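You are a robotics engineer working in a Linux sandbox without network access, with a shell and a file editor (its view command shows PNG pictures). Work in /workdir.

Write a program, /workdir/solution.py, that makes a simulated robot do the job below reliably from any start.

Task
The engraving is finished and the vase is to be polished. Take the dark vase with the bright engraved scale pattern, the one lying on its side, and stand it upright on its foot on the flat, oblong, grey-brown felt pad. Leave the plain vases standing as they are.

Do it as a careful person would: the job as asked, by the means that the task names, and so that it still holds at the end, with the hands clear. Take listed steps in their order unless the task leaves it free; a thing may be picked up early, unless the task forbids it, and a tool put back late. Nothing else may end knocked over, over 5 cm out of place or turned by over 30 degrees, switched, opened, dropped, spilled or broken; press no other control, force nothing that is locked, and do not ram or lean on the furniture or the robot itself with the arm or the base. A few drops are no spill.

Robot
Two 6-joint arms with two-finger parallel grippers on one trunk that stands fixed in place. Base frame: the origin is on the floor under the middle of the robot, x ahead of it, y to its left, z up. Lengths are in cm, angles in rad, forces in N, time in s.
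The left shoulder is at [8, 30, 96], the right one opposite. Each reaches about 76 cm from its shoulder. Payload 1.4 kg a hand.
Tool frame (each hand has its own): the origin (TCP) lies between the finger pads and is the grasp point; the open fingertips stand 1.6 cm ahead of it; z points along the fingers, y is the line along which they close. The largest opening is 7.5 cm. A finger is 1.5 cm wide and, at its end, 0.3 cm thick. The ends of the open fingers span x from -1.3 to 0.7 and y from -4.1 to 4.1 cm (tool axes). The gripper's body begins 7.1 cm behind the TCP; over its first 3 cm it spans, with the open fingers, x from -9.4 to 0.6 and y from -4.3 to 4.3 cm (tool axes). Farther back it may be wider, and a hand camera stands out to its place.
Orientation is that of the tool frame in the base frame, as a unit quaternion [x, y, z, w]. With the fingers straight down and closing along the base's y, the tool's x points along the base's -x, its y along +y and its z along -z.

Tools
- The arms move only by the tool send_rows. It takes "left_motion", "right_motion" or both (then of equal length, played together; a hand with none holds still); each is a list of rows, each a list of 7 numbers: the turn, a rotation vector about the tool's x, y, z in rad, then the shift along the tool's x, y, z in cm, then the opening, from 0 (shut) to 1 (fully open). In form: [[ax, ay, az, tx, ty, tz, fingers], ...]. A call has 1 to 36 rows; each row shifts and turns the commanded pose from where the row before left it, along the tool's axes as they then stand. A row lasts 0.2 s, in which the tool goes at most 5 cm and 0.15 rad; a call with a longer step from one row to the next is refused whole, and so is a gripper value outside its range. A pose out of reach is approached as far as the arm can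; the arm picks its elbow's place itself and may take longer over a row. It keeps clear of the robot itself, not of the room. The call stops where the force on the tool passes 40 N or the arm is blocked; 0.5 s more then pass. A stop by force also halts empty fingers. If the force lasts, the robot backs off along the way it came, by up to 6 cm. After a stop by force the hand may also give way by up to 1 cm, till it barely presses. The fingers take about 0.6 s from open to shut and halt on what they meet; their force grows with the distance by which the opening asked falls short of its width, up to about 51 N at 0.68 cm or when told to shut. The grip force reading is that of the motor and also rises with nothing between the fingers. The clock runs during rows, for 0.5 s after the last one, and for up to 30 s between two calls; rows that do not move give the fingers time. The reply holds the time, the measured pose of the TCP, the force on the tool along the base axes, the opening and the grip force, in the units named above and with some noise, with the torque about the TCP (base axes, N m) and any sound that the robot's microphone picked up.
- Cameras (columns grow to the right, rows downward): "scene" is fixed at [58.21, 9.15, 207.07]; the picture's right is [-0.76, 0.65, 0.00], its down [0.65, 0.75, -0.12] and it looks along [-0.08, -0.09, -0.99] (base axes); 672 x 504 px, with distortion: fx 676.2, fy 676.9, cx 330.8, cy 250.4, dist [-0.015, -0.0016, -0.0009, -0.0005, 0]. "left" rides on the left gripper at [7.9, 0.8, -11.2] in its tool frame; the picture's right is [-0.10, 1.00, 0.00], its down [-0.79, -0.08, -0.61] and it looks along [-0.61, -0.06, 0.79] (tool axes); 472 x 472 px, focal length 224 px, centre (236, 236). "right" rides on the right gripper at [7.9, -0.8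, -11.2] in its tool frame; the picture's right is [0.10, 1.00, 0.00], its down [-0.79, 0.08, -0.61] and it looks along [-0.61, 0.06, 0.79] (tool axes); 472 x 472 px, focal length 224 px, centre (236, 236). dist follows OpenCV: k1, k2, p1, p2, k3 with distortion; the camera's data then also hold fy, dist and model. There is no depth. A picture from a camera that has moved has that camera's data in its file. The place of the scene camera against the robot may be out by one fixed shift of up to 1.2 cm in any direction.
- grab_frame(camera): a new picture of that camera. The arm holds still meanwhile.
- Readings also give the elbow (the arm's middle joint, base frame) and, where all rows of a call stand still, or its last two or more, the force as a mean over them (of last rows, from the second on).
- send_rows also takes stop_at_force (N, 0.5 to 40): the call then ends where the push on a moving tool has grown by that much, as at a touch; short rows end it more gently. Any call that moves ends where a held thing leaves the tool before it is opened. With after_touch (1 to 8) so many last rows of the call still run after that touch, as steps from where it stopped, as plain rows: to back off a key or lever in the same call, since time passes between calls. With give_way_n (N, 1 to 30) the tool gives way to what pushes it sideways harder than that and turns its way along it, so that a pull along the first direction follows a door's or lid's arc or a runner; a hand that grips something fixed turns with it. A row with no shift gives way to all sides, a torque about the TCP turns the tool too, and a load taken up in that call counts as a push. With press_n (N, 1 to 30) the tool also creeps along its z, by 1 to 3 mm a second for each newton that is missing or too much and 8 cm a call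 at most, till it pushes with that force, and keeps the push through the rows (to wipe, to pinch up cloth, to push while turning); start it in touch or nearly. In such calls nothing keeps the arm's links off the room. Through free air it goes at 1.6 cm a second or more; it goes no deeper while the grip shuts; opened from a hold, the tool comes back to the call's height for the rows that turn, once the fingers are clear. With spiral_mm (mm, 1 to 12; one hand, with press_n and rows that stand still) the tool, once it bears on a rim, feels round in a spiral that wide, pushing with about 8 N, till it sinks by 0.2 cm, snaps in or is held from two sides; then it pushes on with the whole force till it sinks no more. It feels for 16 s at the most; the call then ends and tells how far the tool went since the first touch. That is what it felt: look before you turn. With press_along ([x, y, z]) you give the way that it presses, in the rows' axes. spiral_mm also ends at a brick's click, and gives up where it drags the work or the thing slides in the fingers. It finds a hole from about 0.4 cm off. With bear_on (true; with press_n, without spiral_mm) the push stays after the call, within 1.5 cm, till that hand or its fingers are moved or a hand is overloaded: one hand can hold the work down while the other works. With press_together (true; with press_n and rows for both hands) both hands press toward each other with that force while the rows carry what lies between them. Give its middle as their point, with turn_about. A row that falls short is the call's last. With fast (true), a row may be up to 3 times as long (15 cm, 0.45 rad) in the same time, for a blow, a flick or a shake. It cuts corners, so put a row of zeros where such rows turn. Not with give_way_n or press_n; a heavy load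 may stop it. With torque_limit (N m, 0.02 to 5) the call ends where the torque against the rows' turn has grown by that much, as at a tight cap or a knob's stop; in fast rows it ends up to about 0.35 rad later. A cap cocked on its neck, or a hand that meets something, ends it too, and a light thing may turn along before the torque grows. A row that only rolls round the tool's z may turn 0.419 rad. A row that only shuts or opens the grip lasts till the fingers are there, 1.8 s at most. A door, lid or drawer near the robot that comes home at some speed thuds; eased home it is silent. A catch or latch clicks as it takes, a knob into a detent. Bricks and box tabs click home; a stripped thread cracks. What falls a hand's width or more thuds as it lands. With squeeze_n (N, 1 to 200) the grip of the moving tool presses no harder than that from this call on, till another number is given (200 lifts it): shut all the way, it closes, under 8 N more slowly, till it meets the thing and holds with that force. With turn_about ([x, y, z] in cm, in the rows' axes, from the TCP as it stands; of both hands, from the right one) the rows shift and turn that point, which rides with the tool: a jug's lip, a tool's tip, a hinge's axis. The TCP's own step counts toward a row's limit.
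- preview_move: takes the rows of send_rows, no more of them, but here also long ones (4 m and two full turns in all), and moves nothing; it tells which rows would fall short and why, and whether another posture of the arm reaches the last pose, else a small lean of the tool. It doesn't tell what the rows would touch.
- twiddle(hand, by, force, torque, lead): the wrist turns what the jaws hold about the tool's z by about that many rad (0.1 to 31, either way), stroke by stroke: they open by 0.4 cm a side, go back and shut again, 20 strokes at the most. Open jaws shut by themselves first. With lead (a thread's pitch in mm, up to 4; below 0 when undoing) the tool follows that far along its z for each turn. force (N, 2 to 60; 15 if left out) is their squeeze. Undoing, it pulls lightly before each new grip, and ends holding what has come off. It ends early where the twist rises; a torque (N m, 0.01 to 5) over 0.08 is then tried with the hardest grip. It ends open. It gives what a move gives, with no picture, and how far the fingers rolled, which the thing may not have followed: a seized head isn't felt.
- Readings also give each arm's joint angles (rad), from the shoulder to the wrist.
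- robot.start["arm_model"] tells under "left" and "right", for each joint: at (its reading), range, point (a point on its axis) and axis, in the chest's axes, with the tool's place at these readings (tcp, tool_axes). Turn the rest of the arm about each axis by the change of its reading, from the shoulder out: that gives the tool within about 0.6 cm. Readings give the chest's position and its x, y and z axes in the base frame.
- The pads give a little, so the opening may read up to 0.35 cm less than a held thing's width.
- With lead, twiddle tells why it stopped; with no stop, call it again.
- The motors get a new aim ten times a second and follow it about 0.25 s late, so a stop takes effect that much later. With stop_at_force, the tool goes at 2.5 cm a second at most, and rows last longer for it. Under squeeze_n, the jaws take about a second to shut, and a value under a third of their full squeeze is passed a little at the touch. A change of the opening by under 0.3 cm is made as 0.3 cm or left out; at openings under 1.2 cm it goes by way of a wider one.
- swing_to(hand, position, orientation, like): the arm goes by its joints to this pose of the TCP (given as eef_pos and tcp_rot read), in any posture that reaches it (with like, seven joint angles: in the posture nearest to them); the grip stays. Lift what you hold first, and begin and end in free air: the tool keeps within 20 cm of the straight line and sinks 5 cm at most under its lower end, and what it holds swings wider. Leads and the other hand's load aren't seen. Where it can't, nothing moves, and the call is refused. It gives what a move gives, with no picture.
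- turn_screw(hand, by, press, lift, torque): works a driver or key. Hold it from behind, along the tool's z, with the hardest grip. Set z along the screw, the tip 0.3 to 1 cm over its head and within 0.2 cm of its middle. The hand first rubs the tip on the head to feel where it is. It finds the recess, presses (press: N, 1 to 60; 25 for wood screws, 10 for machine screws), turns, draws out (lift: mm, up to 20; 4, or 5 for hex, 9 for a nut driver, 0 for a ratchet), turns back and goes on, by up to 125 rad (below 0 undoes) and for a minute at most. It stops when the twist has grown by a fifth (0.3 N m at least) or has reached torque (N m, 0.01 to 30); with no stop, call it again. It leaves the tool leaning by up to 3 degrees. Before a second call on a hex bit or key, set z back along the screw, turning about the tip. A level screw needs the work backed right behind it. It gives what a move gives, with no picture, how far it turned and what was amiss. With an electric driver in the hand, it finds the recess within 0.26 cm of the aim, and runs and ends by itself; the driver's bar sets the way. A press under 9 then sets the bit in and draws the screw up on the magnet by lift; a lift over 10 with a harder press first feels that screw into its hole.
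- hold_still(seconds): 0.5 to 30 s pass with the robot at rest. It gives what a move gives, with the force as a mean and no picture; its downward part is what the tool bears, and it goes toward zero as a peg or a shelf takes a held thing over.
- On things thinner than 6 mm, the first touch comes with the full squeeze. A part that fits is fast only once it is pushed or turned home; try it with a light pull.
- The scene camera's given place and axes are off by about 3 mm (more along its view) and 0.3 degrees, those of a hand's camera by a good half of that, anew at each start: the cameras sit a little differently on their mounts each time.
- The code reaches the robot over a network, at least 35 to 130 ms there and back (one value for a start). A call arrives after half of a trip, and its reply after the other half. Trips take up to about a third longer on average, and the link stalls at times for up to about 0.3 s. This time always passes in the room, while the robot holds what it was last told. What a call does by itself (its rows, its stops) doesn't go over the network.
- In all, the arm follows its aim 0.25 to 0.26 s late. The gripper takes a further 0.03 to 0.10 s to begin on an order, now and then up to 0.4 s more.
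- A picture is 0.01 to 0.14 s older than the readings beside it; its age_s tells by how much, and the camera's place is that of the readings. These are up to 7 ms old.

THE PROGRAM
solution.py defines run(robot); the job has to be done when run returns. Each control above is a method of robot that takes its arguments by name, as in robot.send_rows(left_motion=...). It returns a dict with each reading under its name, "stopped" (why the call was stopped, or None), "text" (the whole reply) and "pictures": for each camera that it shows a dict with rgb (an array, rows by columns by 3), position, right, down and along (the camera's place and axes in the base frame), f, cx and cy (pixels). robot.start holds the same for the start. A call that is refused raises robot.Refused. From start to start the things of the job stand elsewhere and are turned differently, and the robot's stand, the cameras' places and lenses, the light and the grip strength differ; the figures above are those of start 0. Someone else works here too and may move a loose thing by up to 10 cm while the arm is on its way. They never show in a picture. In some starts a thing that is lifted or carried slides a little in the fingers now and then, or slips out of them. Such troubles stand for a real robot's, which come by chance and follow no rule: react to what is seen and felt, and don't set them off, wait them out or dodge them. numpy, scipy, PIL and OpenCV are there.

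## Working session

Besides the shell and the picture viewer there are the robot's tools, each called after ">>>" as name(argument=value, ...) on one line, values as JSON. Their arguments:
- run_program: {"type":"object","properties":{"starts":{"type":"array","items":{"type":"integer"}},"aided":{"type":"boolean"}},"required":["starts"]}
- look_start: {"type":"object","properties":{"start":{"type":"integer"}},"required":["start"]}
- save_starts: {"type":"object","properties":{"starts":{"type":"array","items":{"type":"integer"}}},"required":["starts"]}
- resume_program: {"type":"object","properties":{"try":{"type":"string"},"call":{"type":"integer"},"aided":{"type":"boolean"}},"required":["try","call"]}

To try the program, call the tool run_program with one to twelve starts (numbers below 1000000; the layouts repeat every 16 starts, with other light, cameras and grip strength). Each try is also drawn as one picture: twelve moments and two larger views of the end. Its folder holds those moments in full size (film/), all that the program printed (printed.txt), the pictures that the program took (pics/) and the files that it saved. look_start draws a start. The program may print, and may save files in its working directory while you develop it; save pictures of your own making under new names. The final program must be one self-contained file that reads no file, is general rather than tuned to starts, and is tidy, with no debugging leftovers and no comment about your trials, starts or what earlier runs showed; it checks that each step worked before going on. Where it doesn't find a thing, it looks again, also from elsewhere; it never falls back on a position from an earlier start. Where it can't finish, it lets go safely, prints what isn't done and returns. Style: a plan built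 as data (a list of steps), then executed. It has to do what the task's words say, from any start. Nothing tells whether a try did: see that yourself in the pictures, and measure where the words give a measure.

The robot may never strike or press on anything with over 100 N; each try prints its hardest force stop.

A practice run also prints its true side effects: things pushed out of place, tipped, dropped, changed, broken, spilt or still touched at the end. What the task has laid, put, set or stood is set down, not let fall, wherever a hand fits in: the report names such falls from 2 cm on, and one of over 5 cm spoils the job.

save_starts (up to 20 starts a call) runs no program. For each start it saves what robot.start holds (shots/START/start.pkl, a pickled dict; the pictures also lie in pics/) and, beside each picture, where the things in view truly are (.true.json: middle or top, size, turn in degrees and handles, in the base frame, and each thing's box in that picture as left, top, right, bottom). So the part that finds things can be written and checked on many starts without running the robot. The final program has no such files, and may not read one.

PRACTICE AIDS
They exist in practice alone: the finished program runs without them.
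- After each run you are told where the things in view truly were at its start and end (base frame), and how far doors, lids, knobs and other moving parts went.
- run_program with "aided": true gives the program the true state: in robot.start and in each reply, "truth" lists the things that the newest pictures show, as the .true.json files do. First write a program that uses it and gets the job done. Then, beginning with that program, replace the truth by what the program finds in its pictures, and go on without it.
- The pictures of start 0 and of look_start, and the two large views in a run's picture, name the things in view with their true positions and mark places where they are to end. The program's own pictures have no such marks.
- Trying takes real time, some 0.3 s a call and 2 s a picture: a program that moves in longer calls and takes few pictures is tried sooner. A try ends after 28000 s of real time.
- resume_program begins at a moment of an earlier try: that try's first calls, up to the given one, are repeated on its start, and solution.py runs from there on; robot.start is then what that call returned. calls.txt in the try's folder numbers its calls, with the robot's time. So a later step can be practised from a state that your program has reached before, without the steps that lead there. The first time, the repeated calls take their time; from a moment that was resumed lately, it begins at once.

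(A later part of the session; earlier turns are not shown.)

View /workdir/pics/a.png

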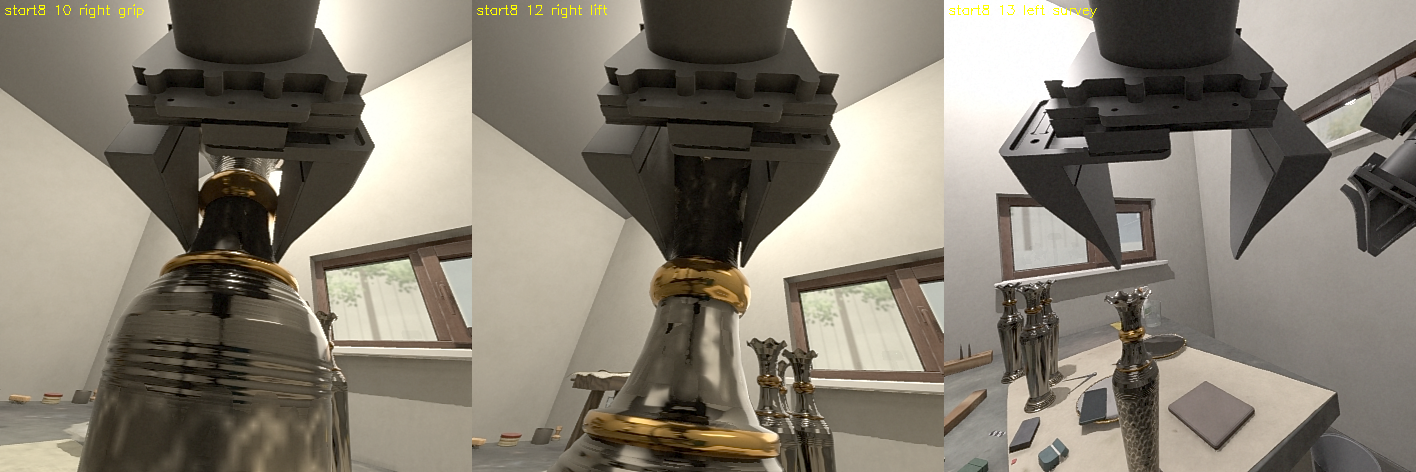

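```bash
cd /workdir; ls; ls runs; cat src/build.sh; cat src/a_head.py; cat src/d_job.py
```

```text
dev
pics
runs
shots
solution.py
src
start0
002_start1
003_start0
004_start0
004_start13
004_start6
005_start0
005_start6
006_start6
011_start6
012_start0
012_start1
012_start2
012_start3
012_start4
012_start5
012_start7
012_start9
013_start0
013_start11
013_start16
013_start36
013_start38
013_start7
014_start10
014_start12
014_start16
014_start38
014_start7
014_start8
#!/bin/bash
cd /workdir/src
cat a_head.py b_vision.py c_arm.py d_job.py > /workdir/src/clean.py
if [ "$1" = clean ]; then cp clean.py ../solution.py; else cat clean.py z_debug.py > ../solution.py; fi
python -c "import ast;ast.parse(open('/workdir/solution.py').read())"; wc -l ../solution.py
"""Stands the engraved vase upright on the felt pad.

The vase is taken by its neck, under the gold bead, with a level hand. The hand's camera guides the
reach and watches the hold; the scene camera guides the vase to the middle of the pad. Where no single
arm reaches both places, the vase is set down on free cloth between them and the other hand goes on.
Lengths are in cm, angles in rad, forces in N.
"""
from collections import namedtuple

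import cv2
import numpy as np
from scipy.spatial.transform import Rotation as Rot

UP = np.array([0.0, 0.0, 1.0])

# The workplace.
TABLE_Z = 72.1
WORK_MIDDLE = np.array([64.0, 0.0, TABLE_Z])
PAD_SIZE = np.array([19.2, 16.4, 1.9])

# The vase as a body of revolution: (height over its sole, radius).
PROFILE = np.array([
    (0.0, 4.64), (0.5, 4.55), (1.5, 4.08), (2.5, 3.53), (3.5, 2.94), (4.2, 2.86), (8.0, 3.27), (12.0, 3.66),
    (16.0, 4.08), (19.8, 4.5), (22.3, 4.8), (23.1, 4.79), (23.8, 4.66), (24.4, 4.37), (25.0, 3.95), (25.57, 3.58),
    (25.64, 3.74), (25.83, 3.8), (26.02, 3.74), (26.09, 3.55), (26.4, 3.15), (27.25, 2.55), (28.4, 2.29),
    (29.6, 2.12), (30.73, 2.12), (30.83, 2.39), (31.13, 2.53), (31.57, 2.6), (32.16, 2.6), (32.6, 2.53),
    (32.9, 2.39), (33.0, 1.98), (34.2, 2.03), (35.4, 2.09), (36.4, 2.28), (37.4, 2.59), (38.4, 3.26), (39.5, 4.7)])
RING = (25.57, 26.09)               # heights of the gold ring on the shoulder
BEAD = (30.73, 33.0)                # heights of the gold bead on the neck
ENGRAVING = (14.4, 21.1)            # heights at which scales show from every side
THROAT, LIP = (38.6, 2.8), (39.6, 4.8)
FOOT_RADIUS = PROFILE[0, 1]
GRIP_HEIGHT = 28.6
NECK_WIDTHS = (3.5, 6.2)
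WEIGHT = 8.7

# The arms.
STIFFNESS = np.array([80.0, 80.0, 80.0, 10.0, 10.0, 10.0])          # N m / rad
FRICTION = np.array([0.003, 0.012, 0.008, 0.010, 0.004, 0.004])     # by which a moving joint trails its aim
LEAST_ELBOW = 0.42
FLEX = 0.022                        # by which the vase's weight tips the hand beyond what is read
REACH = 71.5                        # from an arm's upright axis, with room for the readings' errors
FULL_OPENING = 7.5

# The job.
LIFT = 4.4                          # of the foot over the table while it is carried
LEG = 5.0                           # the farthest that it is carried between two looks
CENTRED = 2.5                       # the farthest that the foot may end from the pad's middle
ROUNDS = 8

Vase = namedtuple("Vase", "foot axis score")
Pad = namedtuple("Pad", "middle axes score")
Step = namedtuple("Step", "name action args")


class Trouble(Exception):
    """A step has not worked out."""


def unit(v):
    return v / np.linalg.norm(v, axis=-1, keepdims=True)


def turned(rotvec):
    return Rot.from_rotvec(rotvec).as_matrix()


def apart(a, b):
    """The level distance between two places."""
    return np.linalg.norm((a - b)[..., :2], axis=-1)


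def beside(pad, place):
    """How far a place lies outside the pad's outline; below 0 within it."""
    over = np.abs((place - pad.middle) @ pad.axes.T) - PAD_SIZE[:2] / 2
    return np.linalg.norm(np.maximum(over, 0), axis=-1) + np.minimum(over.max(-1), 0)


def tool_axes(heading, pitch=0.0, roll=0.0):
    """A hand that points along heading, pitched down and rolled, with its camera underneath."""
    level = np.array([[0.0, 0.0, 1.0], [0.0, 1.0, 0.0], [-1.0, 0.0, 0.0]])
    return turned(heading * UP) @ level @ turned([0, pitch, 0]) @ turned([0, 0, roll])


# ---------------------------------------------------------------------------------------------- the job

class Job:
    """The steps, and what is known between them.

    The arms' readings are off by centimetres. So foot, pad and goal are kept as the scene camera sees
    them, the vase in hand by the working arm's readings, and offset leads from the one to the other.
    """

    def __init__(self, robot):
        self.robot = robot
        self.arms = [Arm(robot, side) for side in ("left", "right")]
        self.trusted_reach = REACH
        self.foot = self.pad = self.clutter = None
        self.arm = None         # the arm that is at work near the vase
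        self.vase = None        # the vase as that hand last saw it
        self.held = None        # the same in the tool's axes, while it is gripped
        self.plumb = None       # turns the vase's axis, as the hand sees it, to agree with the readings
        self.ground = None      # the table's height by the readings
        self.offset = None      # distance and heading by the readings, less those by the scene camera

    def scene(self):
        return View(self.robot.grab_frame(camera="scene")["pictures"]["scene"])

    # Finding and planning.

    def survey(self):
        """Finds the engraved vase and the pad, with the arms turned another way each time that one is missed."""
        missing = "no engraved vase is seen standing"
        for outward in (0.0, 0.5, -0.25, 1.0):
            for arm in self.arms:
                arm.park(arm.polar(WORK_MIDDLE)[1] + outward * np.sign(arm.base[1]))
            sightings = []
            for view in [arm.look() for arm in self.arms]:
                vase = best_fit(fit for fit in find_vases(view, WORK_MIDDLE, 45) if engraved(view, fit))
                sightings += [(view, vase)] if vase else []
            if sightings:
                missing = "the felt pad is not seen"
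                sightings.sort(key=lambda sighting: -sighting[1].score)
                if self.locate_by_scene(sightings[0][1]) or any(self.locate_by_hand(*s) for s in sightings):
                    return
        raise Trouble(missing)

    def locate_by_scene(self, vase):
        view = self.scene()
        self.clutter = clutter_map(view)
        self.pad = find_pad(view, WORK_MIDDLE + PAD_SIZE[2] * UP, 36)
        self.foot = spot_vase(view, np.r_[vase.foot[:2], TABLE_Z], 10)
        if self.foot is not None and beside(self.pad, self.foot) < FOOT_RADIUS / 2:
            self.foot = spot_vase(view, np.r_[self.foot[:2], self.pad.middle[2]], 5)
        return self.pad.score > 0.33 and self.foot is not None

    def locate_by_hand(self, view, vase):
        level_with_foot = WORK_MIDDLE + UP * ((vase.foot - WORK_MIDDLE) @ vase.axis) / vase.axis[2]
        pad, z = find_pad(view, level_with_foot + PAD_SIZE[2] * UP, 36, vase.axis), TABLE_Z
        if beside(pad, vase.foot) < FOOT_RADIUS / 2:
            pad, z = find_pad(view, level_with_foot, 36, vase.axis), TABLE_Z + PAD_SIZE[2]
        self.pad = pad._replace(middle=np.r_[pad.middle[:2], TABLE_Z + PAD_SIZE[2]])
        self.foot = np.r_[vase.foot[:2], z]
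        return pad.score > 0.33

    def done(self):
        return apart(self.foot, self.pad.middle) < CENTRED

    def plan(self):
        """The steps that take the vase to the pad, or as far toward it as one arm can."""
        able = [arm for arm in self.arms if apart(self.foot, arm.base) < self.trusted_reach]
        if able:
            arm = min(able, key=lambda a: max(apart(self.foot, a.base), apart(self.pad.middle, a.base)))
        else:
            arm = min(self.arms, key=lambda a: apart(self.foot, a.base))
        return [
            Step("face the vase", self.face, (arm,)),
            Step("reach round the neck", self.reach, ()),
            Step("grip the neck", self.grip, ()),
            Step("lift the vase", self.lift, ()),
            Step("carry the vase", self.carry, ()),
        ] + self.way_out(True)

    def way_out(self, holding):
        """The steps that leave the vase standing and the hand clear."""
        steps = [
            Step("set the vase down", self.set_down, ()),
            Step("let go", self.let_go, ()),
            Step("draw the hand back", self.withdraw, ()),
        ]
        return steps if holding else steps[1:]

    # Taking hold.

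    def before_neck(self, back):
        """The pose that is so far short of the neck, on a curve that rises and looks down as it leads away."""
        neck = self.vase.foot + GRIP_HEIGHT * self.vase.axis
        heading = self.arm.polar(neck)[1]
        rot = tool_axes(heading, min(0.028 * back, 0.5), -np.arcsin(self.vase.axis @ tool_axes(heading)[:, 1]))
        return neck - back * rot[:, 2], rot

    def sight(self):
        """Looks for the vase with the working hand's camera, where it last was and round about."""
        for _ in range(2):
            view = self.arm.look()
            vase = best_fit([follow_vase(view, self.vase.foot, self.vase.axis),
                             *find_vases(view, self.vase.foot, 18, self.vase.axis)])
            if vase:
                self.vase = vase
                return True
        return False

    def face(self, arm):
        for other in self.arms:
            if other is not arm:
                other.park(0.0)
        self.arm, self.vase = arm, Vase(self.foot, UP, 0.0)
        arm.swing(*self.before_neck(27))

    def reach(self):
        """Closes in by short moves, each aimed by a new picture, and draws back if the neck is not straight ahead."""
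        arm = self.arm
        for _ in range(16):
            if not self.sight():
                raise Trouble("the vase is lost from sight")
            neck = self.vase.foot + GRIP_HEIGHT * self.vase.axis
            low, aside, ahead = (neck - arm.pos) @ arm.rot
            if max(abs(low), abs(ahead)) < 0.5 and abs(aside) < 0.35:
                return
            if ahead < 14 and apart(neck, arm.base) > arm.farthest(neck[2] + LIFT) + 1.5:
                self.trusted_reach -= 3
                raise Trouble(f"it is too far for the {arm.side} arm")
            if ahead < 7 and (abs(aside) > 1.0 or abs(low) > 2.0):
                arm.settle(arm.pos - (9 - ahead) * arm.rot[:, 2], arm.rot)
            elif abs(aside) > 2.5 and ahead < 20:
                arm.settle(*self.before_neck(ahead))
            else:
                back = max([0] + [stage for stage in (4.5, 8, 12, 18) if stage < ahead - 1.5])
                arm.settle(*self.before_neck(back), within=0.3 + 0.05 * back)
        raise Trouble("the hand does not come to rest round it")

    def grip(self):
        arm = self.arm
        arm.fingers(0.0)
        self.check_hold()
        if not self.well_held():
            raise Trouble("it is not well between the fingers")
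        self.plumb = turned(np.cross(self.held.axis, UP @ arm.rot))
        self.ground = self.sole()[2] - (self.foot[2] - TABLE_Z)
        self.offset = np.zeros(2)
        self.watch()

    # Holding.

    def check_hold(self):
        """Feels that the neck is between the fingers, and sees how it sits there now."""
        arm = self.arm
        if not NECK_WIDTHS[0] < arm.width < NECK_WIDTHS[1]:
            raise Trouble("the fingers do not hold the neck")
        if self.held:
            self.vase = Vase(arm.pos + arm.rot @ self.held.foot, arm.rot @ self.held.axis, 0.0)
        self.sight()
        self.held = Vase((self.vase.foot - arm.pos) @ arm.rot, self.vase.axis @ arm.rot, self.vase.score)

    def well_held(self):
        """Whether the pads are on the middle of the neck and have not slid over the bead."""
        foot, axis, _ = self.held
        return -foot @ axis < BEAD[1] - 0.5 and np.linalg.norm(np.cross(foot, axis)) < 1.4

    def hanging(self, load):
        """The held vase's foot and axis in the tool's axes as they are read under this load."""
        foot, axis, _ = self.held
        height, true_axis = -foot @ axis, turned([0, FLEX * load / WEIGHT, 0]) @ self.plumb @ axis
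        return foot + height * (axis - true_axis), true_axis

    def sole(self):
        """Where the held vase has its foot, by the readings."""
        return self.arm.pos + self.arm.rot @ self.hanging(self.arm.load)[0]

    def tilt(self):
        return np.linalg.norm(np.cross(self.arm.rot @ self.hanging(self.arm.load)[1], UP))

    def holding(self, place, load=WEIGHT):
        """The pose that has the vase upright with its foot at the place."""
        foot, axis = self.hanging(load)
        level = tool_axes(self.arm.polar(place)[1])
        rot = level @ turned(np.cross(axis, UP @ level))
        return place - rot @ foot, rot

    def by_scene(self, place):
        return self.arm.place(*self.arm.polar(place) - self.offset, place[2] - self.ground + TABLE_Z)

    def watch(self):
        """Sees with the scene camera where the pad and the held vase are now."""
        view, sole = self.scene(), self.sole()
        pad = find_pad(view, self.pad.middle, 13)
        if pad.score > 0.2:
            self.pad = pad
        foot = spot_vase(view, self.by_scene(sole), 5)
        if foot is not None:
            self.offset = self.arm.polar(sole) - self.arm.polar(foot)
        self.foot = self.by_scene(sole)

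    # Lifting and carrying.

    def lift(self):
        arm = self.arm
        arm.move(arm.pos, arm.rot, load=WEIGHT - 1, trim=False)
        self.keep_up()
        if arm.borne() < WEIGHT / 2:
            raise Trouble("the arm does not bear it")

    def keep_up(self):
        """Brings the vase upright to carrying height, anew whenever it has slid or swivelled in the fingers."""
        for _ in range(5):
            sole = self.sole()
            if not self.well_held() and beside(self.pad, self.by_scene(sole)) > FOOT_RADIUS + 1.5:
                raise Trouble("it has slipped and needs a new grip")
            if sole[2] > self.ground + LIFT - 0.7 and self.tilt() < 0.05:
                return
            self.arm.settle(*self.holding(np.r_[sole[:2], self.ground + LIFT]), load=WEIGHT, stride=0.6)
            self.check_hold()
        if self.sole()[2] < self.ground + PAD_SIZE[2] + 1:
            raise Trouble("it does not come up")

    def goal(self):
        """The pad's middle if the working arm reaches it, else bare cloth that the other arm reaches too."""
        arm, other = sorted(self.arms, key=lambda a: a is not self.arm)
        reach = arm.farthest(self.ground + LIFT + arm.pos[2] - self.sole()[2]) - self.offset[0]
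        distance, heading = arm.polar(self.pad.middle)
        if distance < reach + (1.0 if beside(self.pad, self.foot) > FOOT_RADIUS + 3 else 6.0):
            return arm.place(min(distance, reach), heading, self.pad.middle[2])
        places, clutter = self.clutter
        free = (apart(places, arm.base) < reach - 1) & (apart(places, other.base) < self.trusted_reach - 2)
        free &= (beside(self.pad, places) > FOOT_RADIUS + 4) & (clutter < 0.3)
        if not free.any():
            raise Trouble("the pad is out of reach, and there is no free place to change hands")
        cost = clutter + 0.004 * apart(places, self.pad.middle) + 0.005 * apart(places, self.foot)
        return places[free][cost[free].argmin()]

    def carry(self):
        """Goes in short legs, low over the table, and checks the hold and the goal after each."""
        arm = self.arm
        for _ in range(24):
            sole = self.sole()
            way = arm.place(*arm.polar(self.goal()) + self.offset, sole[2]) - sole
            if np.linalg.norm(way) < 0.8:
                return
            stop = sole + way / np.ceil(np.linalg.norm(way) / LEG)
            arm.settle(*self.holding(np.r_[stop[:2], self.ground + LIFT]), within=0.6)
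            self.check_hold()
            self.keep_up()
            self.watch()
        raise Trouble("it does not arrive")

    # Putting down.

    def set_down(self):
        """Lowers the vase till it sinks no more, and only then gives off its weight."""
        arm, place, stalls = self.arm, self.sole(), 0
        for _ in range(10):
            place[2] = self.sole()[2] - 1.0
            arm.move(*self.holding(place, arm.load), stride=0.4)
            stalls = stalls + 1 if self.sole()[2] > place[2] + 0.6 else 0
            if stalls == 2:
                break
        place[2] = self.sole()[2]
        arm.move(*self.holding(place, 0.0), load=0.0, trim=False)
        if abs(arm.borne()) > 2.5:
            raise Trouble("it does not stand by itself")

    def let_go(self):
        arm, self.held = self.arm, None
        arm.relax()
        for opening in (min(1.0, (arm.width + 0.5) / FULL_OPENING), 1.0):
            arm.fingers(opening)
        if arm.width < FULL_OPENING - 0.5:
            raise Trouble("the fingers do not open")

    def withdraw(self):
        arm = self.arm
        arm.move(arm.pos - 8 * arm.rot[:, 2] + UP, arm.rot @ turned([0, 0.12, 0]), stride=0.8)
        distance, heading = arm.polar(arm.pos)
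        arm.move(arm.place(max(distance - 12, 25), heading, 114), tool_axes(heading, 0.5), stride=2.5)
        self.arm = None

    def recovery(self):
        """After trouble: the steps that get the working hand safely away."""
        if not self.arm:
            return []
        return self.way_out(self.held and self.arm.load > 0 and self.arm.width > NECK_WIDTHS[0])


def execute(robot, plan, keep_going=False):
    """Runs the steps in turn; tells whether all of them worked."""
    worked = True
    for step in plan:
        try:
            step.action(*step.args)
        except (Trouble, robot.Refused) as trouble:
            print(f"Could not {step.name}: {trouble}.")
            worked = False
            if not keep_going:
                break
    return worked


def run(robot):
    job = Job(robot)
    look = [Step("find the vase and the pad", job.survey, ())]
    for rounds_left in range(ROUNDS, -1, -1):
        if not execute(robot, look):
            break
        if job.done():
            print("The engraved vase stands upright on the felt pad.")
            return
        if rounds_left and not execute(robot, job.plan()):
            execute(robot, job.recovery(), keep_going=True)
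    print("Not done: the engraved vase is not seen standing on the middle of the felt pad.")
```

```bash
cd /workdir; cat src/b_vision.py; cat src/c_arm.py; cat src/z_debug.py
```

```text
# ---------------------------------------------------------------------------------------------- seeing

class View:
    """A picture with its camera. Pixels that the given convex solids hide count as not seen."""

    def __init__(self, picture, solids=()):
        self.pos = np.array(picture["position"], float)
        self.axes = Rot.from_matrix(np.column_stack([picture[k] for k in ("right", "down", "along")])).as_matrix()
        self.focal = np.array([picture["f"], picture.get("fy", picture["f"])], float)
        self.centre = np.array([picture["cx"], picture["cy"]], float) - 0.5
        self.dist = np.array(picture.get("dist", np.zeros(5)), float)
        self.rgb = np.asarray(picture["rgb"], np.float32)
        soft = cv2.GaussianBlur(self.rgb, (0, 0), 0.7)
        r, g, b = np.moveaxis(soft, 2, 0)
        gold = (r + g - 2 * b) / (r + g + 2 * b + 40)
        self.gold = gold - np.median(gold)
        self.shade = np.sqrt(soft.mean(2) / 255)
        self.seen = np.ones(gold.shape, np.float32)
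        for solid in solids:
            corners = self.project(solid).clip(-2000, 2000).round().astype(np.int32)
            cv2.fillConvexPoly(self.seen, cv2.convexHull(corners), 0)

    def project(self, points):
        c = (points - self.pos) @ self.axes
        depth = np.maximum(c[..., 2], 1e-3)
        x, y = c[..., 0] / depth, c[..., 1] / depth
        k1, k2, p1, p2, k3 = self.dist
        s = np.minimum(x * x + y * y, 2.0)
        k = 1 + s * (k1 + s * (k2 + s * k3))
        bent = [x * k + 2 * p1 * x * y + p2 * (s + 2 * x * x), y * k + p1 * (s + 2 * y * y) + 2 * p2 * x * y]
        return np.stack(bent, -1) * self.focal + self.centre

    def rays(self, pixels):
        flat = ((np.asarray(pixels, float) - self.centre) / self.focal).reshape(-1, 1, 2)
        xy = cv2.undistortPoints(flat, np.eye(3), self.dist)[:, 0]
        return unit(np.c_[xy, np.ones(len(xy))] @ self.axes.T)

    def at_height(self, point, z):
        """The place at height z that shows at the same pixel as the point."""
        return self.pos + (point - self.pos) * (z - self.pos[2]) / (point[2] - self.pos[2])


def sample(image, pixels):
    return cv2.remap(image, *np.moveaxis(pixels, 2, 0).astype(np.float32), cv2.INTER_LINEAR)


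def shifted(image, dx, dy):
    return cv2.warpAffine(image, np.float32([[1, 0, -dx], [0, 1, -dy]]), image.shape[::-1])


def grid(middle, axes, half, cell):
    steps = np.arange(-round(half / cell), round(half / cell) + 1) * cell
    return middle + steps[None, :, None] * axes[0] + steps[:, None, None] * axes[1]


def radius(height):
    return np.interp(height, *PROFILE.T, left=0.0, right=0.0)


def slope(height):
    return (np.interp(height + 0.12, *PROFILE.T) - np.interp(height - 0.12, *PROFILE.T)) / 0.24


def surface(height, phi):
    """Points on the vase in its own axes, with the directions up and round its wall."""
    r, k, c, s = radius(height), slope(height), np.cos(phi), np.sin(phi)
    return (np.stack([r * c, r * s, height + 0 * c], -1), np.stack([k * c, k * s, 1 + 0 * c], -1),
            np.stack([-s, c, 0 * c], -1))


def facing(foot, axis, eye):
    """The vase's own axes as rows, the first toward the eye."""
    side = unit(np.cross(axis, eye - foot))
    return np.array([np.cross(side, axis), side, axis])


def outline(foot, axis, eye):
    """Points of the vase's visible edges, each with its tangent, its way outward and whether it borders gold."""
    frame = facing(foot, axis, eye)
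    eye = frame @ (eye - foot)

    def in_sight(p, margin):
        q = p[..., None, :] + unit(eye - p)[..., None, :] * np.linspace(0.3, 14, 28)[:, None]
        return (np.hypot(q[..., 0], q[..., 1]) > radius(q[..., 2]) - margin).all(-1)

    parts = []
    h = np.r_[0.3:3.4:0.6, 4.5:20:0.8, 20:25.5:0.5, 27:30.5:0.4, 33.5:37.6:0.4, 31.2:32.7:0.24, np.mean(RING)]
    cos = (radius(h) + slope(h) * (eye[2] - h)) / eye[0]
    h, cos = h[np.abs(cos) < 0.97], cos[np.abs(cos) < 0.97]
    gold = ((h > BEAD[0]) & (h < BEAD[1])) | ((h > RING[0]) & (h < RING[1]))
    for side in (-1, 1):
        p, up, _ = surface(h, side * np.arccos(cos))
        parts.append([a[in_sight(p, 0.04)] for a in (p, up, p * [1, 1, 0], gold)])
    phi = np.linspace(-1.1, 1.1, 13)
    for band in (RING, BEAD):
        p, up, around = surface(*np.meshgrid(np.linspace(*band, 25), phi))
        shown = ((np.cross(around, up) * (eye - p)).sum(-1) > 0) & in_sight(p, 0.02)
        rows = np.flatnonzero(shown.any(1))
        for way, border in ((-UP, shown.argmax(1)), (UP, 24 - shown[:, ::-1].argmax(1))):
            at = rows, border[rows]
            parts.append([p[at], around[at], np.tile(way, (len(rows), 1)), np.ones(len(rows), bool)])
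    if eye[2] > 0:
        p, _, around = surface(0 * phi, phi)
        parts.append([p, around, p * [1, 1, 0] - UP, np.zeros(len(p), bool)])
    p, tangent, out, gold = (np.concatenate(a) for a in zip(*parts))
    return foot + p @ frame, tangent @ frame, out @ frame, gold


def search_edges(view, points, tangent, out, gold, reach):
    """Looks across each expected edge: gives its normal, how far off and how clearly it shows, and if it is in view."""
    pixels = view.project(points)
    along = unit(view.project(points + 0.01 * tangent) - pixels)
    normal = along[:, ::-1] * [1, -1]
    normal *= np.sign(((view.project(points + 0.01 * out) - pixels) * normal).sum(1))[:, None]
    step = max(0.5, reach / 12)
    offsets = np.arange(-int(reach / step) - 1, int(reach / step) + 2) * step
    line = pixels[:, None] + offsets[:, None] * normal[:, None]
    gap = max(1.0, step) * normal[:, None]

    def rise(image):
        lines = [line + k * along[:, None] for k in (-1.5, 0, 1.5)]
        return np.mean([sample(image, at + gap) - sample(image, at - gap) for at in lines], 0)

    lighter = rise(view.shade)
    strength = np.where(gold[:, None], -rise(view.gold) / 0.12, np.maximum(lighter, -0.4 * lighter) / 0.10)
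    strength *= np.minimum(sample(view.seen, line + 2 * gap), sample(view.seen, line - 2 * gap)) > 0.99
    seen = sample(view.seen, pixels[:, None] + np.array([[-3.0], [0.0], [3.0]]) * normal[:, None]).min(1) > 0.99
    peak = np.zeros_like(strength, bool)
    peak[:, 1:-1] = (strength[:, 1:-1] >= strength[:, :-2]) & (strength[:, 1:-1] > strength[:, 2:])
    rank = np.where(peak, np.tanh(strength) * np.exp(-(offsets / reach) ** 2), 0)
    best = np.clip(rank.argmax(1), 1, len(offsets) - 2)
    left, mid, right = (strength[np.arange(len(best)), best + k] for k in (-1, 0, 1))
    shift = offsets[best] + step * np.clip(0.5 * (right - left) / np.maximum(2 * mid - left - right, 1e-6), -0.5, 0.5)
    return normal, shift, np.where(seen & (rank.max(1) > 0.15), np.tanh(mid), 0), seen


def fit_vase(view, foot, axis, reaches=(12, 8, 6, 4, 3, 2.5, 2, 2)):
    """Draws a guess of the vase onto its edges in the picture. The score, up to 2, tells how many of them fit."""
    guessed_axis = axis
    prior = np.diag([0.05, 0.05, 0.05, 400, 400])
    for reach in reaches:
        points, tangent, out, gold = outline(foot, axis, view.pos)
        if len(points) < 20:
            return Vase(foot, axis, 0.0)
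        normal, shift, weight, seen = search_edges(view, points, tangent, out, gold, reach)
        neck = foot + GRIP_HEIGHT * axis
        turns = facing(foot, axis, view.pos)[:2]
        moves = [*np.eye(3), *(np.cross(t, points - neck) for t in turns)]
        pixels = view.project(points)
        effect = np.stack([((view.project(points + 1e-3 * m) - pixels) * normal).sum(1) / 1e-3 for m in moves], 1)
        pull = np.r_[0, 0, 0, turns @ np.cross(axis, guessed_axis)]
        step = np.zeros(5)
        for scale in np.array([1, 0.6, 0.4, 0.3, 0.3]) * reach:
            w = weight / (1 + ((shift - effect @ step) / scale) ** 2) ** 2
            step = np.linalg.solve(effect.T @ (w[:, None] * effect) + prior, effect.T @ (w * shift) + prior @ pull)
        axis = turned(step[3:] @ turns) @ axis
        foot = neck + step[:3] - GRIP_HEIGHT * axis
    hit = (weight > 0.4) & (np.abs(shift - effect @ step) < 1.2)
    return Vase(foot, axis, sum((hit & kind).sum() / max((seen & kind).sum(), 16) for kind in (gold, ~gold)))


def refine_vase(view, vase):
    """Tries the fit again from nearer, farther and tipped guesses, since its outline hardly tells these apart."""
    for _ in range(3):
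        bead = vase.foot + np.mean(BEAD) * vase.axis
        fits = []
        for scale, tip in ((-0.14, 0), (-0.06, 0), (0.06, 0), (0.14, 0), (0, -0.07), (0, 0.07)):
            axis = unit(vase.axis + tip * unit(bead - view.pos))
            fits.append(fit_vase(view, bead + scale * (bead - view.pos) - np.mean(BEAD) * axis, axis))
        best = max(fits, key=lambda fit: fit.score)
        if best.score < vase.score + 0.03:
            break
        vase = best
    return vase


def find_vases(view, near, within, axis=UP):
    """Fits a standing vase to each gold patch that could be its bead."""
    _, labels, stats, _ = cv2.connectedComponentsWithStats(((view.gold > 0.2) & (view.seen > 0)).astype(np.uint8))
    fits = []
    for label in np.flatnonzero(stats[1:, cv2.CC_STAT_AREA] >= 30) + 1:
        rays = view.rays(np.argwhere(labels == label)[:, ::-1])
        sight = unit(rays.mean(0))
        spread = np.ptp(rays @ unit(np.cross(axis, sight)))
        foot = view.pos + sight * 2 * radius(np.mean(BEAD)) / max(spread, 1e-3) - np.mean(BEAD) * axis
        if apart(foot, near) < within + 10 and abs(foot[2] - near[2]) < 14:
            fits.append(refine_vase(view, fit_vase(view, foot, axis)))
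    return [fit for fit in fits if apart(fit.foot, near) < within]


def follow_vase(view, foot, axis):
    """Fits the vase from guesses round the place where it is expected, and lower down in case it has slid."""
    _, side, up = facing(foot, axis, view.pos)
    best = Vase(foot, axis, 0.0)
    for across, sunk in ((0, 0), (0, 1), (0, -1), (1, 0), (-1, 0), (0, 2), (0, 3), (0, 4), (0, 5), (0, 6), (0, 7), (0, 8)):
        fit = fit_vase(view, foot + across * side - sunk * up, axis, (16, 12, 9, 6, 4, 3, 3))
        best = max(best, fit, key=lambda vase: vase.score)
        if best.score > 1.4:
            break
    return refine_vase(view, best)


def best_fit(fits):
    return max((fit for fit in fits if fit.score > 1.0), key=lambda fit: fit.score, default=None)


def engraved(view, vase):
    """Whether light and dark alternate closely up the vase's belly; a plain vase shows only upright streaks."""
    points = surface(*np.meshgrid(np.arange(*ENGRAVING, 0.2), np.linspace(-1, 1, 41)))[0]
    pixels = view.project(vase.foot + points @ facing(vase.foot, vase.axis, view.pos))
    level = np.where(sample(view.seen, pixels) > 0.99, np.log(sample(view.shade, pixels) + 0.05), np.nan)
    ripple = np.abs(2 * level[:, 3:-3] - level[:, :-6] - level[:, 6:])
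    return np.isfinite(ripple).mean() > 0.3 and np.nanmean(ripple) > 0.048


def find_mouth(view, near, half, cell=0.2):
    """The standing vase by its mouth, the foot sought in a level square round near; gives a score and the foot."""
    feet = grid(near, np.eye(3), half + 6, cell)
    score = 0
    for (height, r), sign, gap, contrast, share in ((THROAT, -1, 0.25, 0.12, 0.6), (LIP, 1, 0.5, 0.3, 0.4)):
        pixels = view.project(feet + height * UP)
        level = 2 * np.log(sample(view.shade, pixels) + 0.02)
        seen = np.floor(sample(view.seen, pixels) + 0.01)
        for angle in np.linspace(0, 2 * np.pi, 32, endpoint=False):
            way = np.array([np.cos(angle), np.sin(angle)]) / cell
            rise = shifted(level, *way * (r + gap)) - shifted(level, *way * (r - gap))
            score = score + share / 32 * np.tanh(sign * rise / contrast) * shifted(seen, *way * (r + gap + 0.2))
    score[apart(feet, near) > half] = 0
    at = np.unravel_index(score.argmax(), score.shape)
    return score[at], feet[at]


def spot_vase(view, near, within):
    """Where the upright vase has its foot, at the height of near: by its outline from aslant, by its mouth from above."""
    if unit(view.pos - near)[2] < 0.9:
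        vase = best_fit([follow_vase(view, near, UP)] + find_vases(view, near, 2 * within))
        if vase and apart(view.at_height(vase.foot, near[2]), near) < within:
            return view.at_height(vase.foot, near[2])
    score, foot = find_mouth(view, near, within)
    return foot if score > 0.5 else None


def against_cloth(view, places):
    """The picture's logarithmic colours, less those of the light cloth that covers most of these places."""
    colour = np.log(cv2.GaussianBlur(view.rgb, (0, 0), 1.2) + 2)
    shown = sample(colour, view.project(places)).reshape(-1, 3)
    shown = shown[shown.sum(1) >= np.percentile(shown.sum(1), 80)]
    return colour - np.median(shown, 0)


def find_pad(view, near, half, up=UP, cell=0.4):
    """The best grey-brown oblong of the pad's size with its top in the plane through near."""
    def plane(angle):
        across = unit(np.cross(up, [np.cos(angle), np.sin(angle), 0]))
        axes = np.array([np.cross(across, up), across])
        return axes, grid(near, axes, half + 11, cell)

    r, g, b = np.moveaxis(against_cloth(view, plane(0)[1]), 2, 0)
    felt = np.exp(-((g + 0.6) / 0.55) ** 4 - ((r - b) / 0.16) ** 2) * np.clip(((r + b) / 2 - g) / 0.03, 0, 1) * view.seen
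    level = np.where(view.seen > 0, 2 * np.log(view.shade + 0.02), -9).astype(np.float32)
    best = Pad(near, plane(0)[0], 0.0)
    for angle in np.radians(np.arange(0, 180, 3)):
        axes, top = plane(angle)
        pixels = view.project(top)
        inside, upper = sample(felt, pixels), sample(level, pixels)
        lower = sample(level, view.project(top - PAD_SIZE[2] * up))
        score = 0
        for k, sign in ((0, -1), (0, 1), (1, -1), (1, 1)):
            way = sign * np.eye(2)[k]
            beyond = np.where((view.pos - top) @ (way @ axes) > 0, shifted(lower, *way * 2), shifted(upper, *way * 2))
            edge = np.tanh(np.maximum(beyond - shifted(upper, *-way * 1.5), 0) / 0.35) * shifted(inside, *-way * 3)
            length = [1, 1]
            length[1 - k] = int((PAD_SIZE[1 - k] - 1) / cell) | 1
            score = score + shifted(cv2.blur(edge, length), *way * PAD_SIZE[k] / 2 / cell) / 4
        score = cv2.GaussianBlur(score, (0, 0), 1) * (apart(top, near) < half)
        at = np.unravel_index(score.argmax(), score.shape)
        if score[at] > best.score:
            best = Pad(top[at], axes, score[at])
    return best


def clutter_map(view, cell=0.5):
    """Places on the table, and for each how much of a disc a little wider than the foot is not bare cloth."""
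    places = grid(WORK_MIDDLE, np.eye(3), 32, cell)
    r, g, b = np.moveaxis(against_cloth(view, places), 2, 0)
    cloth = np.exp(-(g / 0.8) ** 4 - ((r - b) / 0.2) ** 4)
    disc = cv2.getStructuringElement(cv2.MORPH_ELLIPSE, (int(14 / cell) | 1,) * 2).astype(np.float32)
    return places, 1 - cv2.filter2D(sample(cloth, view.project(places)), -1, disc / disc.sum())


# ---------------------------------------------------------------------------------------------- moving

class Arm:
    """One arm. Its joints are soft, so their aims are set ahead of the wanted pose by the load's sag and the friction."""

    def __init__(self, robot, side):
        self.robot, self.side = robot, side
        model, chest = robot.start["arm_model"][side], np.array(robot.start["chest position"])
        self.used = np.linalg.norm(model["axis"], axis=1) > 0.5
        self.zero, self.limits, points, axes = (np.array(model[k])[self.used] for k in ("at", "range", "point", "axis"))
        self.points, self.axes = points + chest, unit(axes)
        self.limits[2, 0] = LEAST_ELBOW
        self.tool = np.array(model["tcp"]) + chest, Rot.from_matrix(np.transpose(model["tool_axes"])).as_matrix()
        self.base = self.points[0] * [1, 1, 0]
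        self.load, self.opening = 0.0, 1.0
        self.read(robot.start)
        self.aim = self.joints

    def read(self, reply):
        self.pos = np.array(reply[self.side + "_eef_pos"])
        self.rot = Rot.from_quat(reply[self.side + "_tcp_rot"]).as_matrix()
        self.width = reply[self.side + "_gripper_width"]
        self.joints = self.solve(self.pos, self.rot, np.array(reply[self.side + "_joint angles"])[self.used])

    def forward(self, joints):
        """The tool's place, its axes and the Jacobian."""
        rot, shift, points, axes = np.eye(3), np.zeros(3), [], []
        for point, axis, turn in zip(self.points, self.axes, turned(self.axes * (joints - self.zero)[:, None])):
            points.append(rot @ point + shift)
            axes.append(rot @ axis)
            shift, rot = shift + rot @ (point - turn @ point), rot @ turn
        pos = rot @ self.tool[0] + shift
        return pos, rot @ self.tool[1], np.c_[np.cross(axes, pos - points), axes].T

    def solve(self, pos, rot, joints):
        """The joints, near the given ones, that bring the tool closest to the pose."""
        scale = np.array([1, 1, 1, 30, 30, 30])
        for _ in range(40):
            at, axes, jacobian = self.forward(joints)
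            miss = scale * np.r_[pos - at, Rot.from_matrix(rot @ axes.T).as_rotvec()]
            effect = scale[:, None] * jacobian
            for _ in range(2):
                step = np.linalg.solve(effect.T @ effect + 0.5 * np.eye(6), effect.T @ miss)
                effect[:, np.where(step < 0, joints <= self.limits[:, 0], joints >= self.limits[:, 1])] = 0
            joints = np.clip(joints + step / max(1, np.abs(step).max() / 0.3), *self.limits.T)
            if np.abs(step).max() < 1e-5:
                break
        return joints

    def farthest(self, z):
        """How far from its upright axis the arm takes a level hand at this height, with the elbow still bent."""
        for distance in np.arange(77, 60, -0.25):
            if self.solve(self.place(distance, 0.0, z), tool_axes(0.0), self.zero)[2] > LEAST_ELBOW + 0.18:
                break
        return distance

    def sag(self, joints):
        """How far each newton on the tool bends the joints."""
        return self.forward(joints)[2][2] / 100 / STIFFNESS

    def borne(self):
        """The weight on the tool, from how far the joints hang under their aims."""
        sag = self.sag(self.joints) / FRICTION
        return sag @ ((self.aim - self.joints) / FRICTION) / (sag @ sag)

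    def polar(self, place):
        """The distance and the heading of a place from the arm's upright axis."""
        return np.array([apart(place, self.base), np.arctan2(*(place - self.base)[1::-1])])

    def place(self, distance, heading, z):
        return self.base + [distance * np.cos(heading), distance * np.sin(heading), z]

    def swing(self, pos, rot):
        """Takes the empty hand through free air."""
        joints, like = self.solve(pos, rot, self.zero), np.zeros(len(self.used))
        pos, rot, _ = self.forward(joints)
        like[self.used] = joints
        reply = self.robot.swing_to(hand=self.side, position=pos.tolist(), like=like.tolist(),
                                    orientation=Rot.from_matrix(rot).as_quat().tolist())
        self.aim, self.load = joints, 0.0
        self.take(reply)

    def park(self, heading):
        """Draws the hand in and up, to where its camera overlooks the table."""
        self.swing(self.place(25, heading, 120), tool_axes(heading, 0.7))

    def move(self, pos, rot, load=None, stride=1.2, trim=True):
        """Goes straight to a pose, easing in and out, and meanwhile takes up or gives off load."""
        loads = self.load, self.load if load is None else load
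        turn = Rot.from_matrix(self.rot.T @ rot).as_rotvec()
        count = 2 + int(max(np.linalg.norm(pos - self.pos) / stride, np.linalg.norm(turn) / 0.04, np.ptp(loads)))
        strain = self.aim - self.joints - self.load * self.sag(self.joints)
        drag = np.clip(strain, -FRICTION, FRICTION)
        joints, aims, rest = self.joints, [], strain - drag
        for share in (1 - np.cos(np.pi * np.arange(1, count + 1) / count)) / 2:
            step = self.solve(self.pos + share * (pos - self.pos), self.rot @ turned(share * turn), joints) - joints
            joints, drag = joints + step, np.clip(drag + 6 * step, -FRICTION, FRICTION)
            sag = self.sag(joints) * np.interp(share, (0, 1), loads)
            aims.append(joints + sag + drag + rest * (1 if trim else 1 - share))
        self.load = loads[1]
        self.send(aims)

    def settle(self, pos, rot, within=0.4, **how):
        """Moves, and makes up for what the arm falls short, unless something shifts between the fingers."""
        width = self.width
        for _ in range(3):
            self.move(pos, rot, **how)
            if np.linalg.norm(self.pos - pos) < within or abs(self.width - width) > 0.15:
                break

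    def relax(self):
        """Aims at where the arm is, so that it neither lifts nor pushes."""
        self.load = 0.0
        self.send([(self.aim + self.joints) / 2, self.joints])

    def fingers(self, opening):
        self.opening = opening
        self.send([self.aim] * 3)

    def send(self, aims):
        rows, (pos, rot, _) = [], self.forward(self.aim)
        for aim in aims:
            aim = np.clip(aim, *self.limits.T)
            parts = 1 + int(np.abs(aim - self.aim).sum() / 0.14 + np.linalg.norm(self.forward(aim)[0] - pos) / 9)
            for between in np.linspace(self.aim, aim, parts + 1)[1:]:
                to, axes, _ = self.forward(between)
                rows.append([*Rot.from_matrix(rot.T @ axes).as_rotvec(), *rot.T @ (to - pos), self.opening])
                pos, rot = to, axes
            self.aim = aim
        rows.append([0.0] * 6 + [self.opening])
        for first in range(0, len(rows), 36):
            self.take(self.robot.send_rows(**{self.side + "_motion": np.array(rows[first:first + 36]).tolist()}))

    def take(self, reply):
        self.read(reply)
        if reply["stopped"]:
            if reply[self.side + "_wrist_force"][2] > -WEIGHT / 2:
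                self.load = 0.0
            self.aim = self.joints + self.load * self.sag(self.joints)
            raise Trouble(f"the {self.side} arm was stopped ({reply['stopped']})")

    def look(self):
        """What the hand's camera shows beside the gripper itself."""
        finger = np.array([(0.8, -0.15, 1.8), (-0.7, -0.15, 1.8), (0.8, 0.45, 1.8), (0.8, 1.2, -1.0),
                           (0.8, -0.15, -6.5), (-8.5, -0.15, -6.5), (0.8, 2.4, -6.5)]) + [0, self.width / 2, 0]
        body = np.array([(x, y, z) for x in (0.6, -9.4) for y in (-6.2, 6.2) for z in (-6.6, -13)])
        solids = [self.pos + solid @ self.rot.T for solid in (finger, finger * [1, -1, 1], body)]
        return View(self.robot.grab_frame(camera=self.side)["pictures"][self.side], solids)




# ======================= development wrapper =======================
import pickle, time, traceback
np.set_printoptions(precision=2, suppress=True, linewidth=200)
_LOG = []; _ST = dict(t=0.0, truth=None)
import builtins
_F = open('debug.txt', 'w')
def _print(*a): builtins.print(*a, file=_F, flush=True)
def print(*a): builtins.print(*a); _print('>>>', *a)
class _Proxy:
    def __init__(s, r): s._r = r; s.start = r.start; s.Refused = r.Refused; s.last = dict(r.start)
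    def __getattr__(s, n):
        f = getattr(s._r, n)
        def g(**k):
            r = f(**k)
            if 't' in r: _ST['t'] = r['t']
            if r.get('truth'):
                for t in r['truth']:
                    if t['name'] == 'engraved vase': _ST['truth'] = t
                    if t['name'] == 'felt pad': _ST['pad'] = t
            s.last.update({a: b for a, b in r.items() if a not in ('pictures', 'truth')})
            if n == 'grab_frame':
                _LOG.append((k['camera'], dict(s.last), r['pictures'][k['camera']], r.get('truth'), _ST.get('step')))
                t = _ST['truth']
                if r.get('truth') and t: _print('      pic', len(_LOG) - 1, k['camera'], 'TRUE', t['centre'], 'tilt', t['tilt'], 'z', t['foot_top_z'][0], 'pad', _ST.get('pad', {}).get('centre'))
                else: _print('      pic', len(_LOG) - 1, k['camera'])
            else:
                extra = [l for l in r['text'].split('\n') if l and not l.startswith(('t:', 'left_', 'right_', 'chest')) and 'allow' not in l]
                if extra or r.get('stopped'): _print('      !!', n, r.get('stopped'), extra)
            return r
        return g
def _wrap(name, show):
    f = globals()[name]
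    def g(*a, **k):
        r = f(*a, **k); show(r, *a, **k); return r
    globals()[name] = g
_wrap('find_pad', lambda r, *a, **k: _print('      pad %.2f' % r.score, r.middle))
_wrap('find_mouth', lambda r, v, near, *a, **k: _print('      mouth %.2f' % r[0], r[1], 'near', near))
_wrap('spot_vase', lambda r, *a, **k: _print('      spot', r))
_bf = best_fit
def best_fit(fits):
    fits = list(fits); r = _bf(fits)
    _print('      fit', None if r is None else ('%.2f' % r.score, r.foot, r.axis), np.array(sorted([f.score for f in fits])[::-1][:4])); return r
def _meth(cls, name, before=None, after=None):
    f = getattr(cls, name)
    def g(s, *a, **k):
        if before: before(s, *a, **k)
        r = f(s, *a, **k)
        if after: after(s, r, *a, **k)
        return r
    setattr(cls, name, g)
def _moved(s, r, pos, rot, *a, **k):
    _print('    t%.1f %s to' % (_ST['t'], s.side[0]), pos, 'r %.1f' % s.polar(pos)[0], 'err', s.pos - pos, 'rot', np.degrees(Rot.from_matrix(rot.T @ s.rot).as_rotvec()).round(1),
          'strain', (1000 * (s.aim - s.joints - s.load * s.sag(s.joints))).round().astype(int), 'load %.1f borne %.1f w %.2f' % (s.load, s.borne(), s.width), 'elb %.2f/%.2f' % (s.joints[2], s.robot.last[s.side + '_joint angles'][3]))
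_meth(Arm, 'move', after=_moved); _meth(Arm, 'swing', after=_moved)
_meth(Arm, 'fingers', after=lambda s, r, o: _print('    fingers %.2f' % o, s.width, s.pos))
def _held(s, r):
    h = s.held
    if h: _print('      held h %.2f' % -(h.foot @ h.axis), 'neck', h.foot - (h.foot @ h.axis) * h.axis, 'axis', np.degrees(h.axis[1:]))
_meth(Job, 'check_hold', after=_held)
_meth(Job, 'goal', after=lambda s, r: _print('      dest', r, 'offset', s.offset, 'foot', s.foot))
for _n in ('survey', 'face', 'reach', 'grip', 'lift', 'carry', 'set_down', 'let_go', 'withdraw'):
    _meth(Job, _n, before=lambda s, *a, _n=_n: (_print('==', _n), _ST.update(step=_n)))
_run = run
def run(robot):
    try: _run(_Proxy(robot))
    except Exception: print(traceback.format_exc())
    finally:
        _print('cpu %.1f t %.1f' % (time.process_time(), _ST['t']))
        pickle.dump((robot.start, _LOG), open('log.pkl', 'wb'))
```

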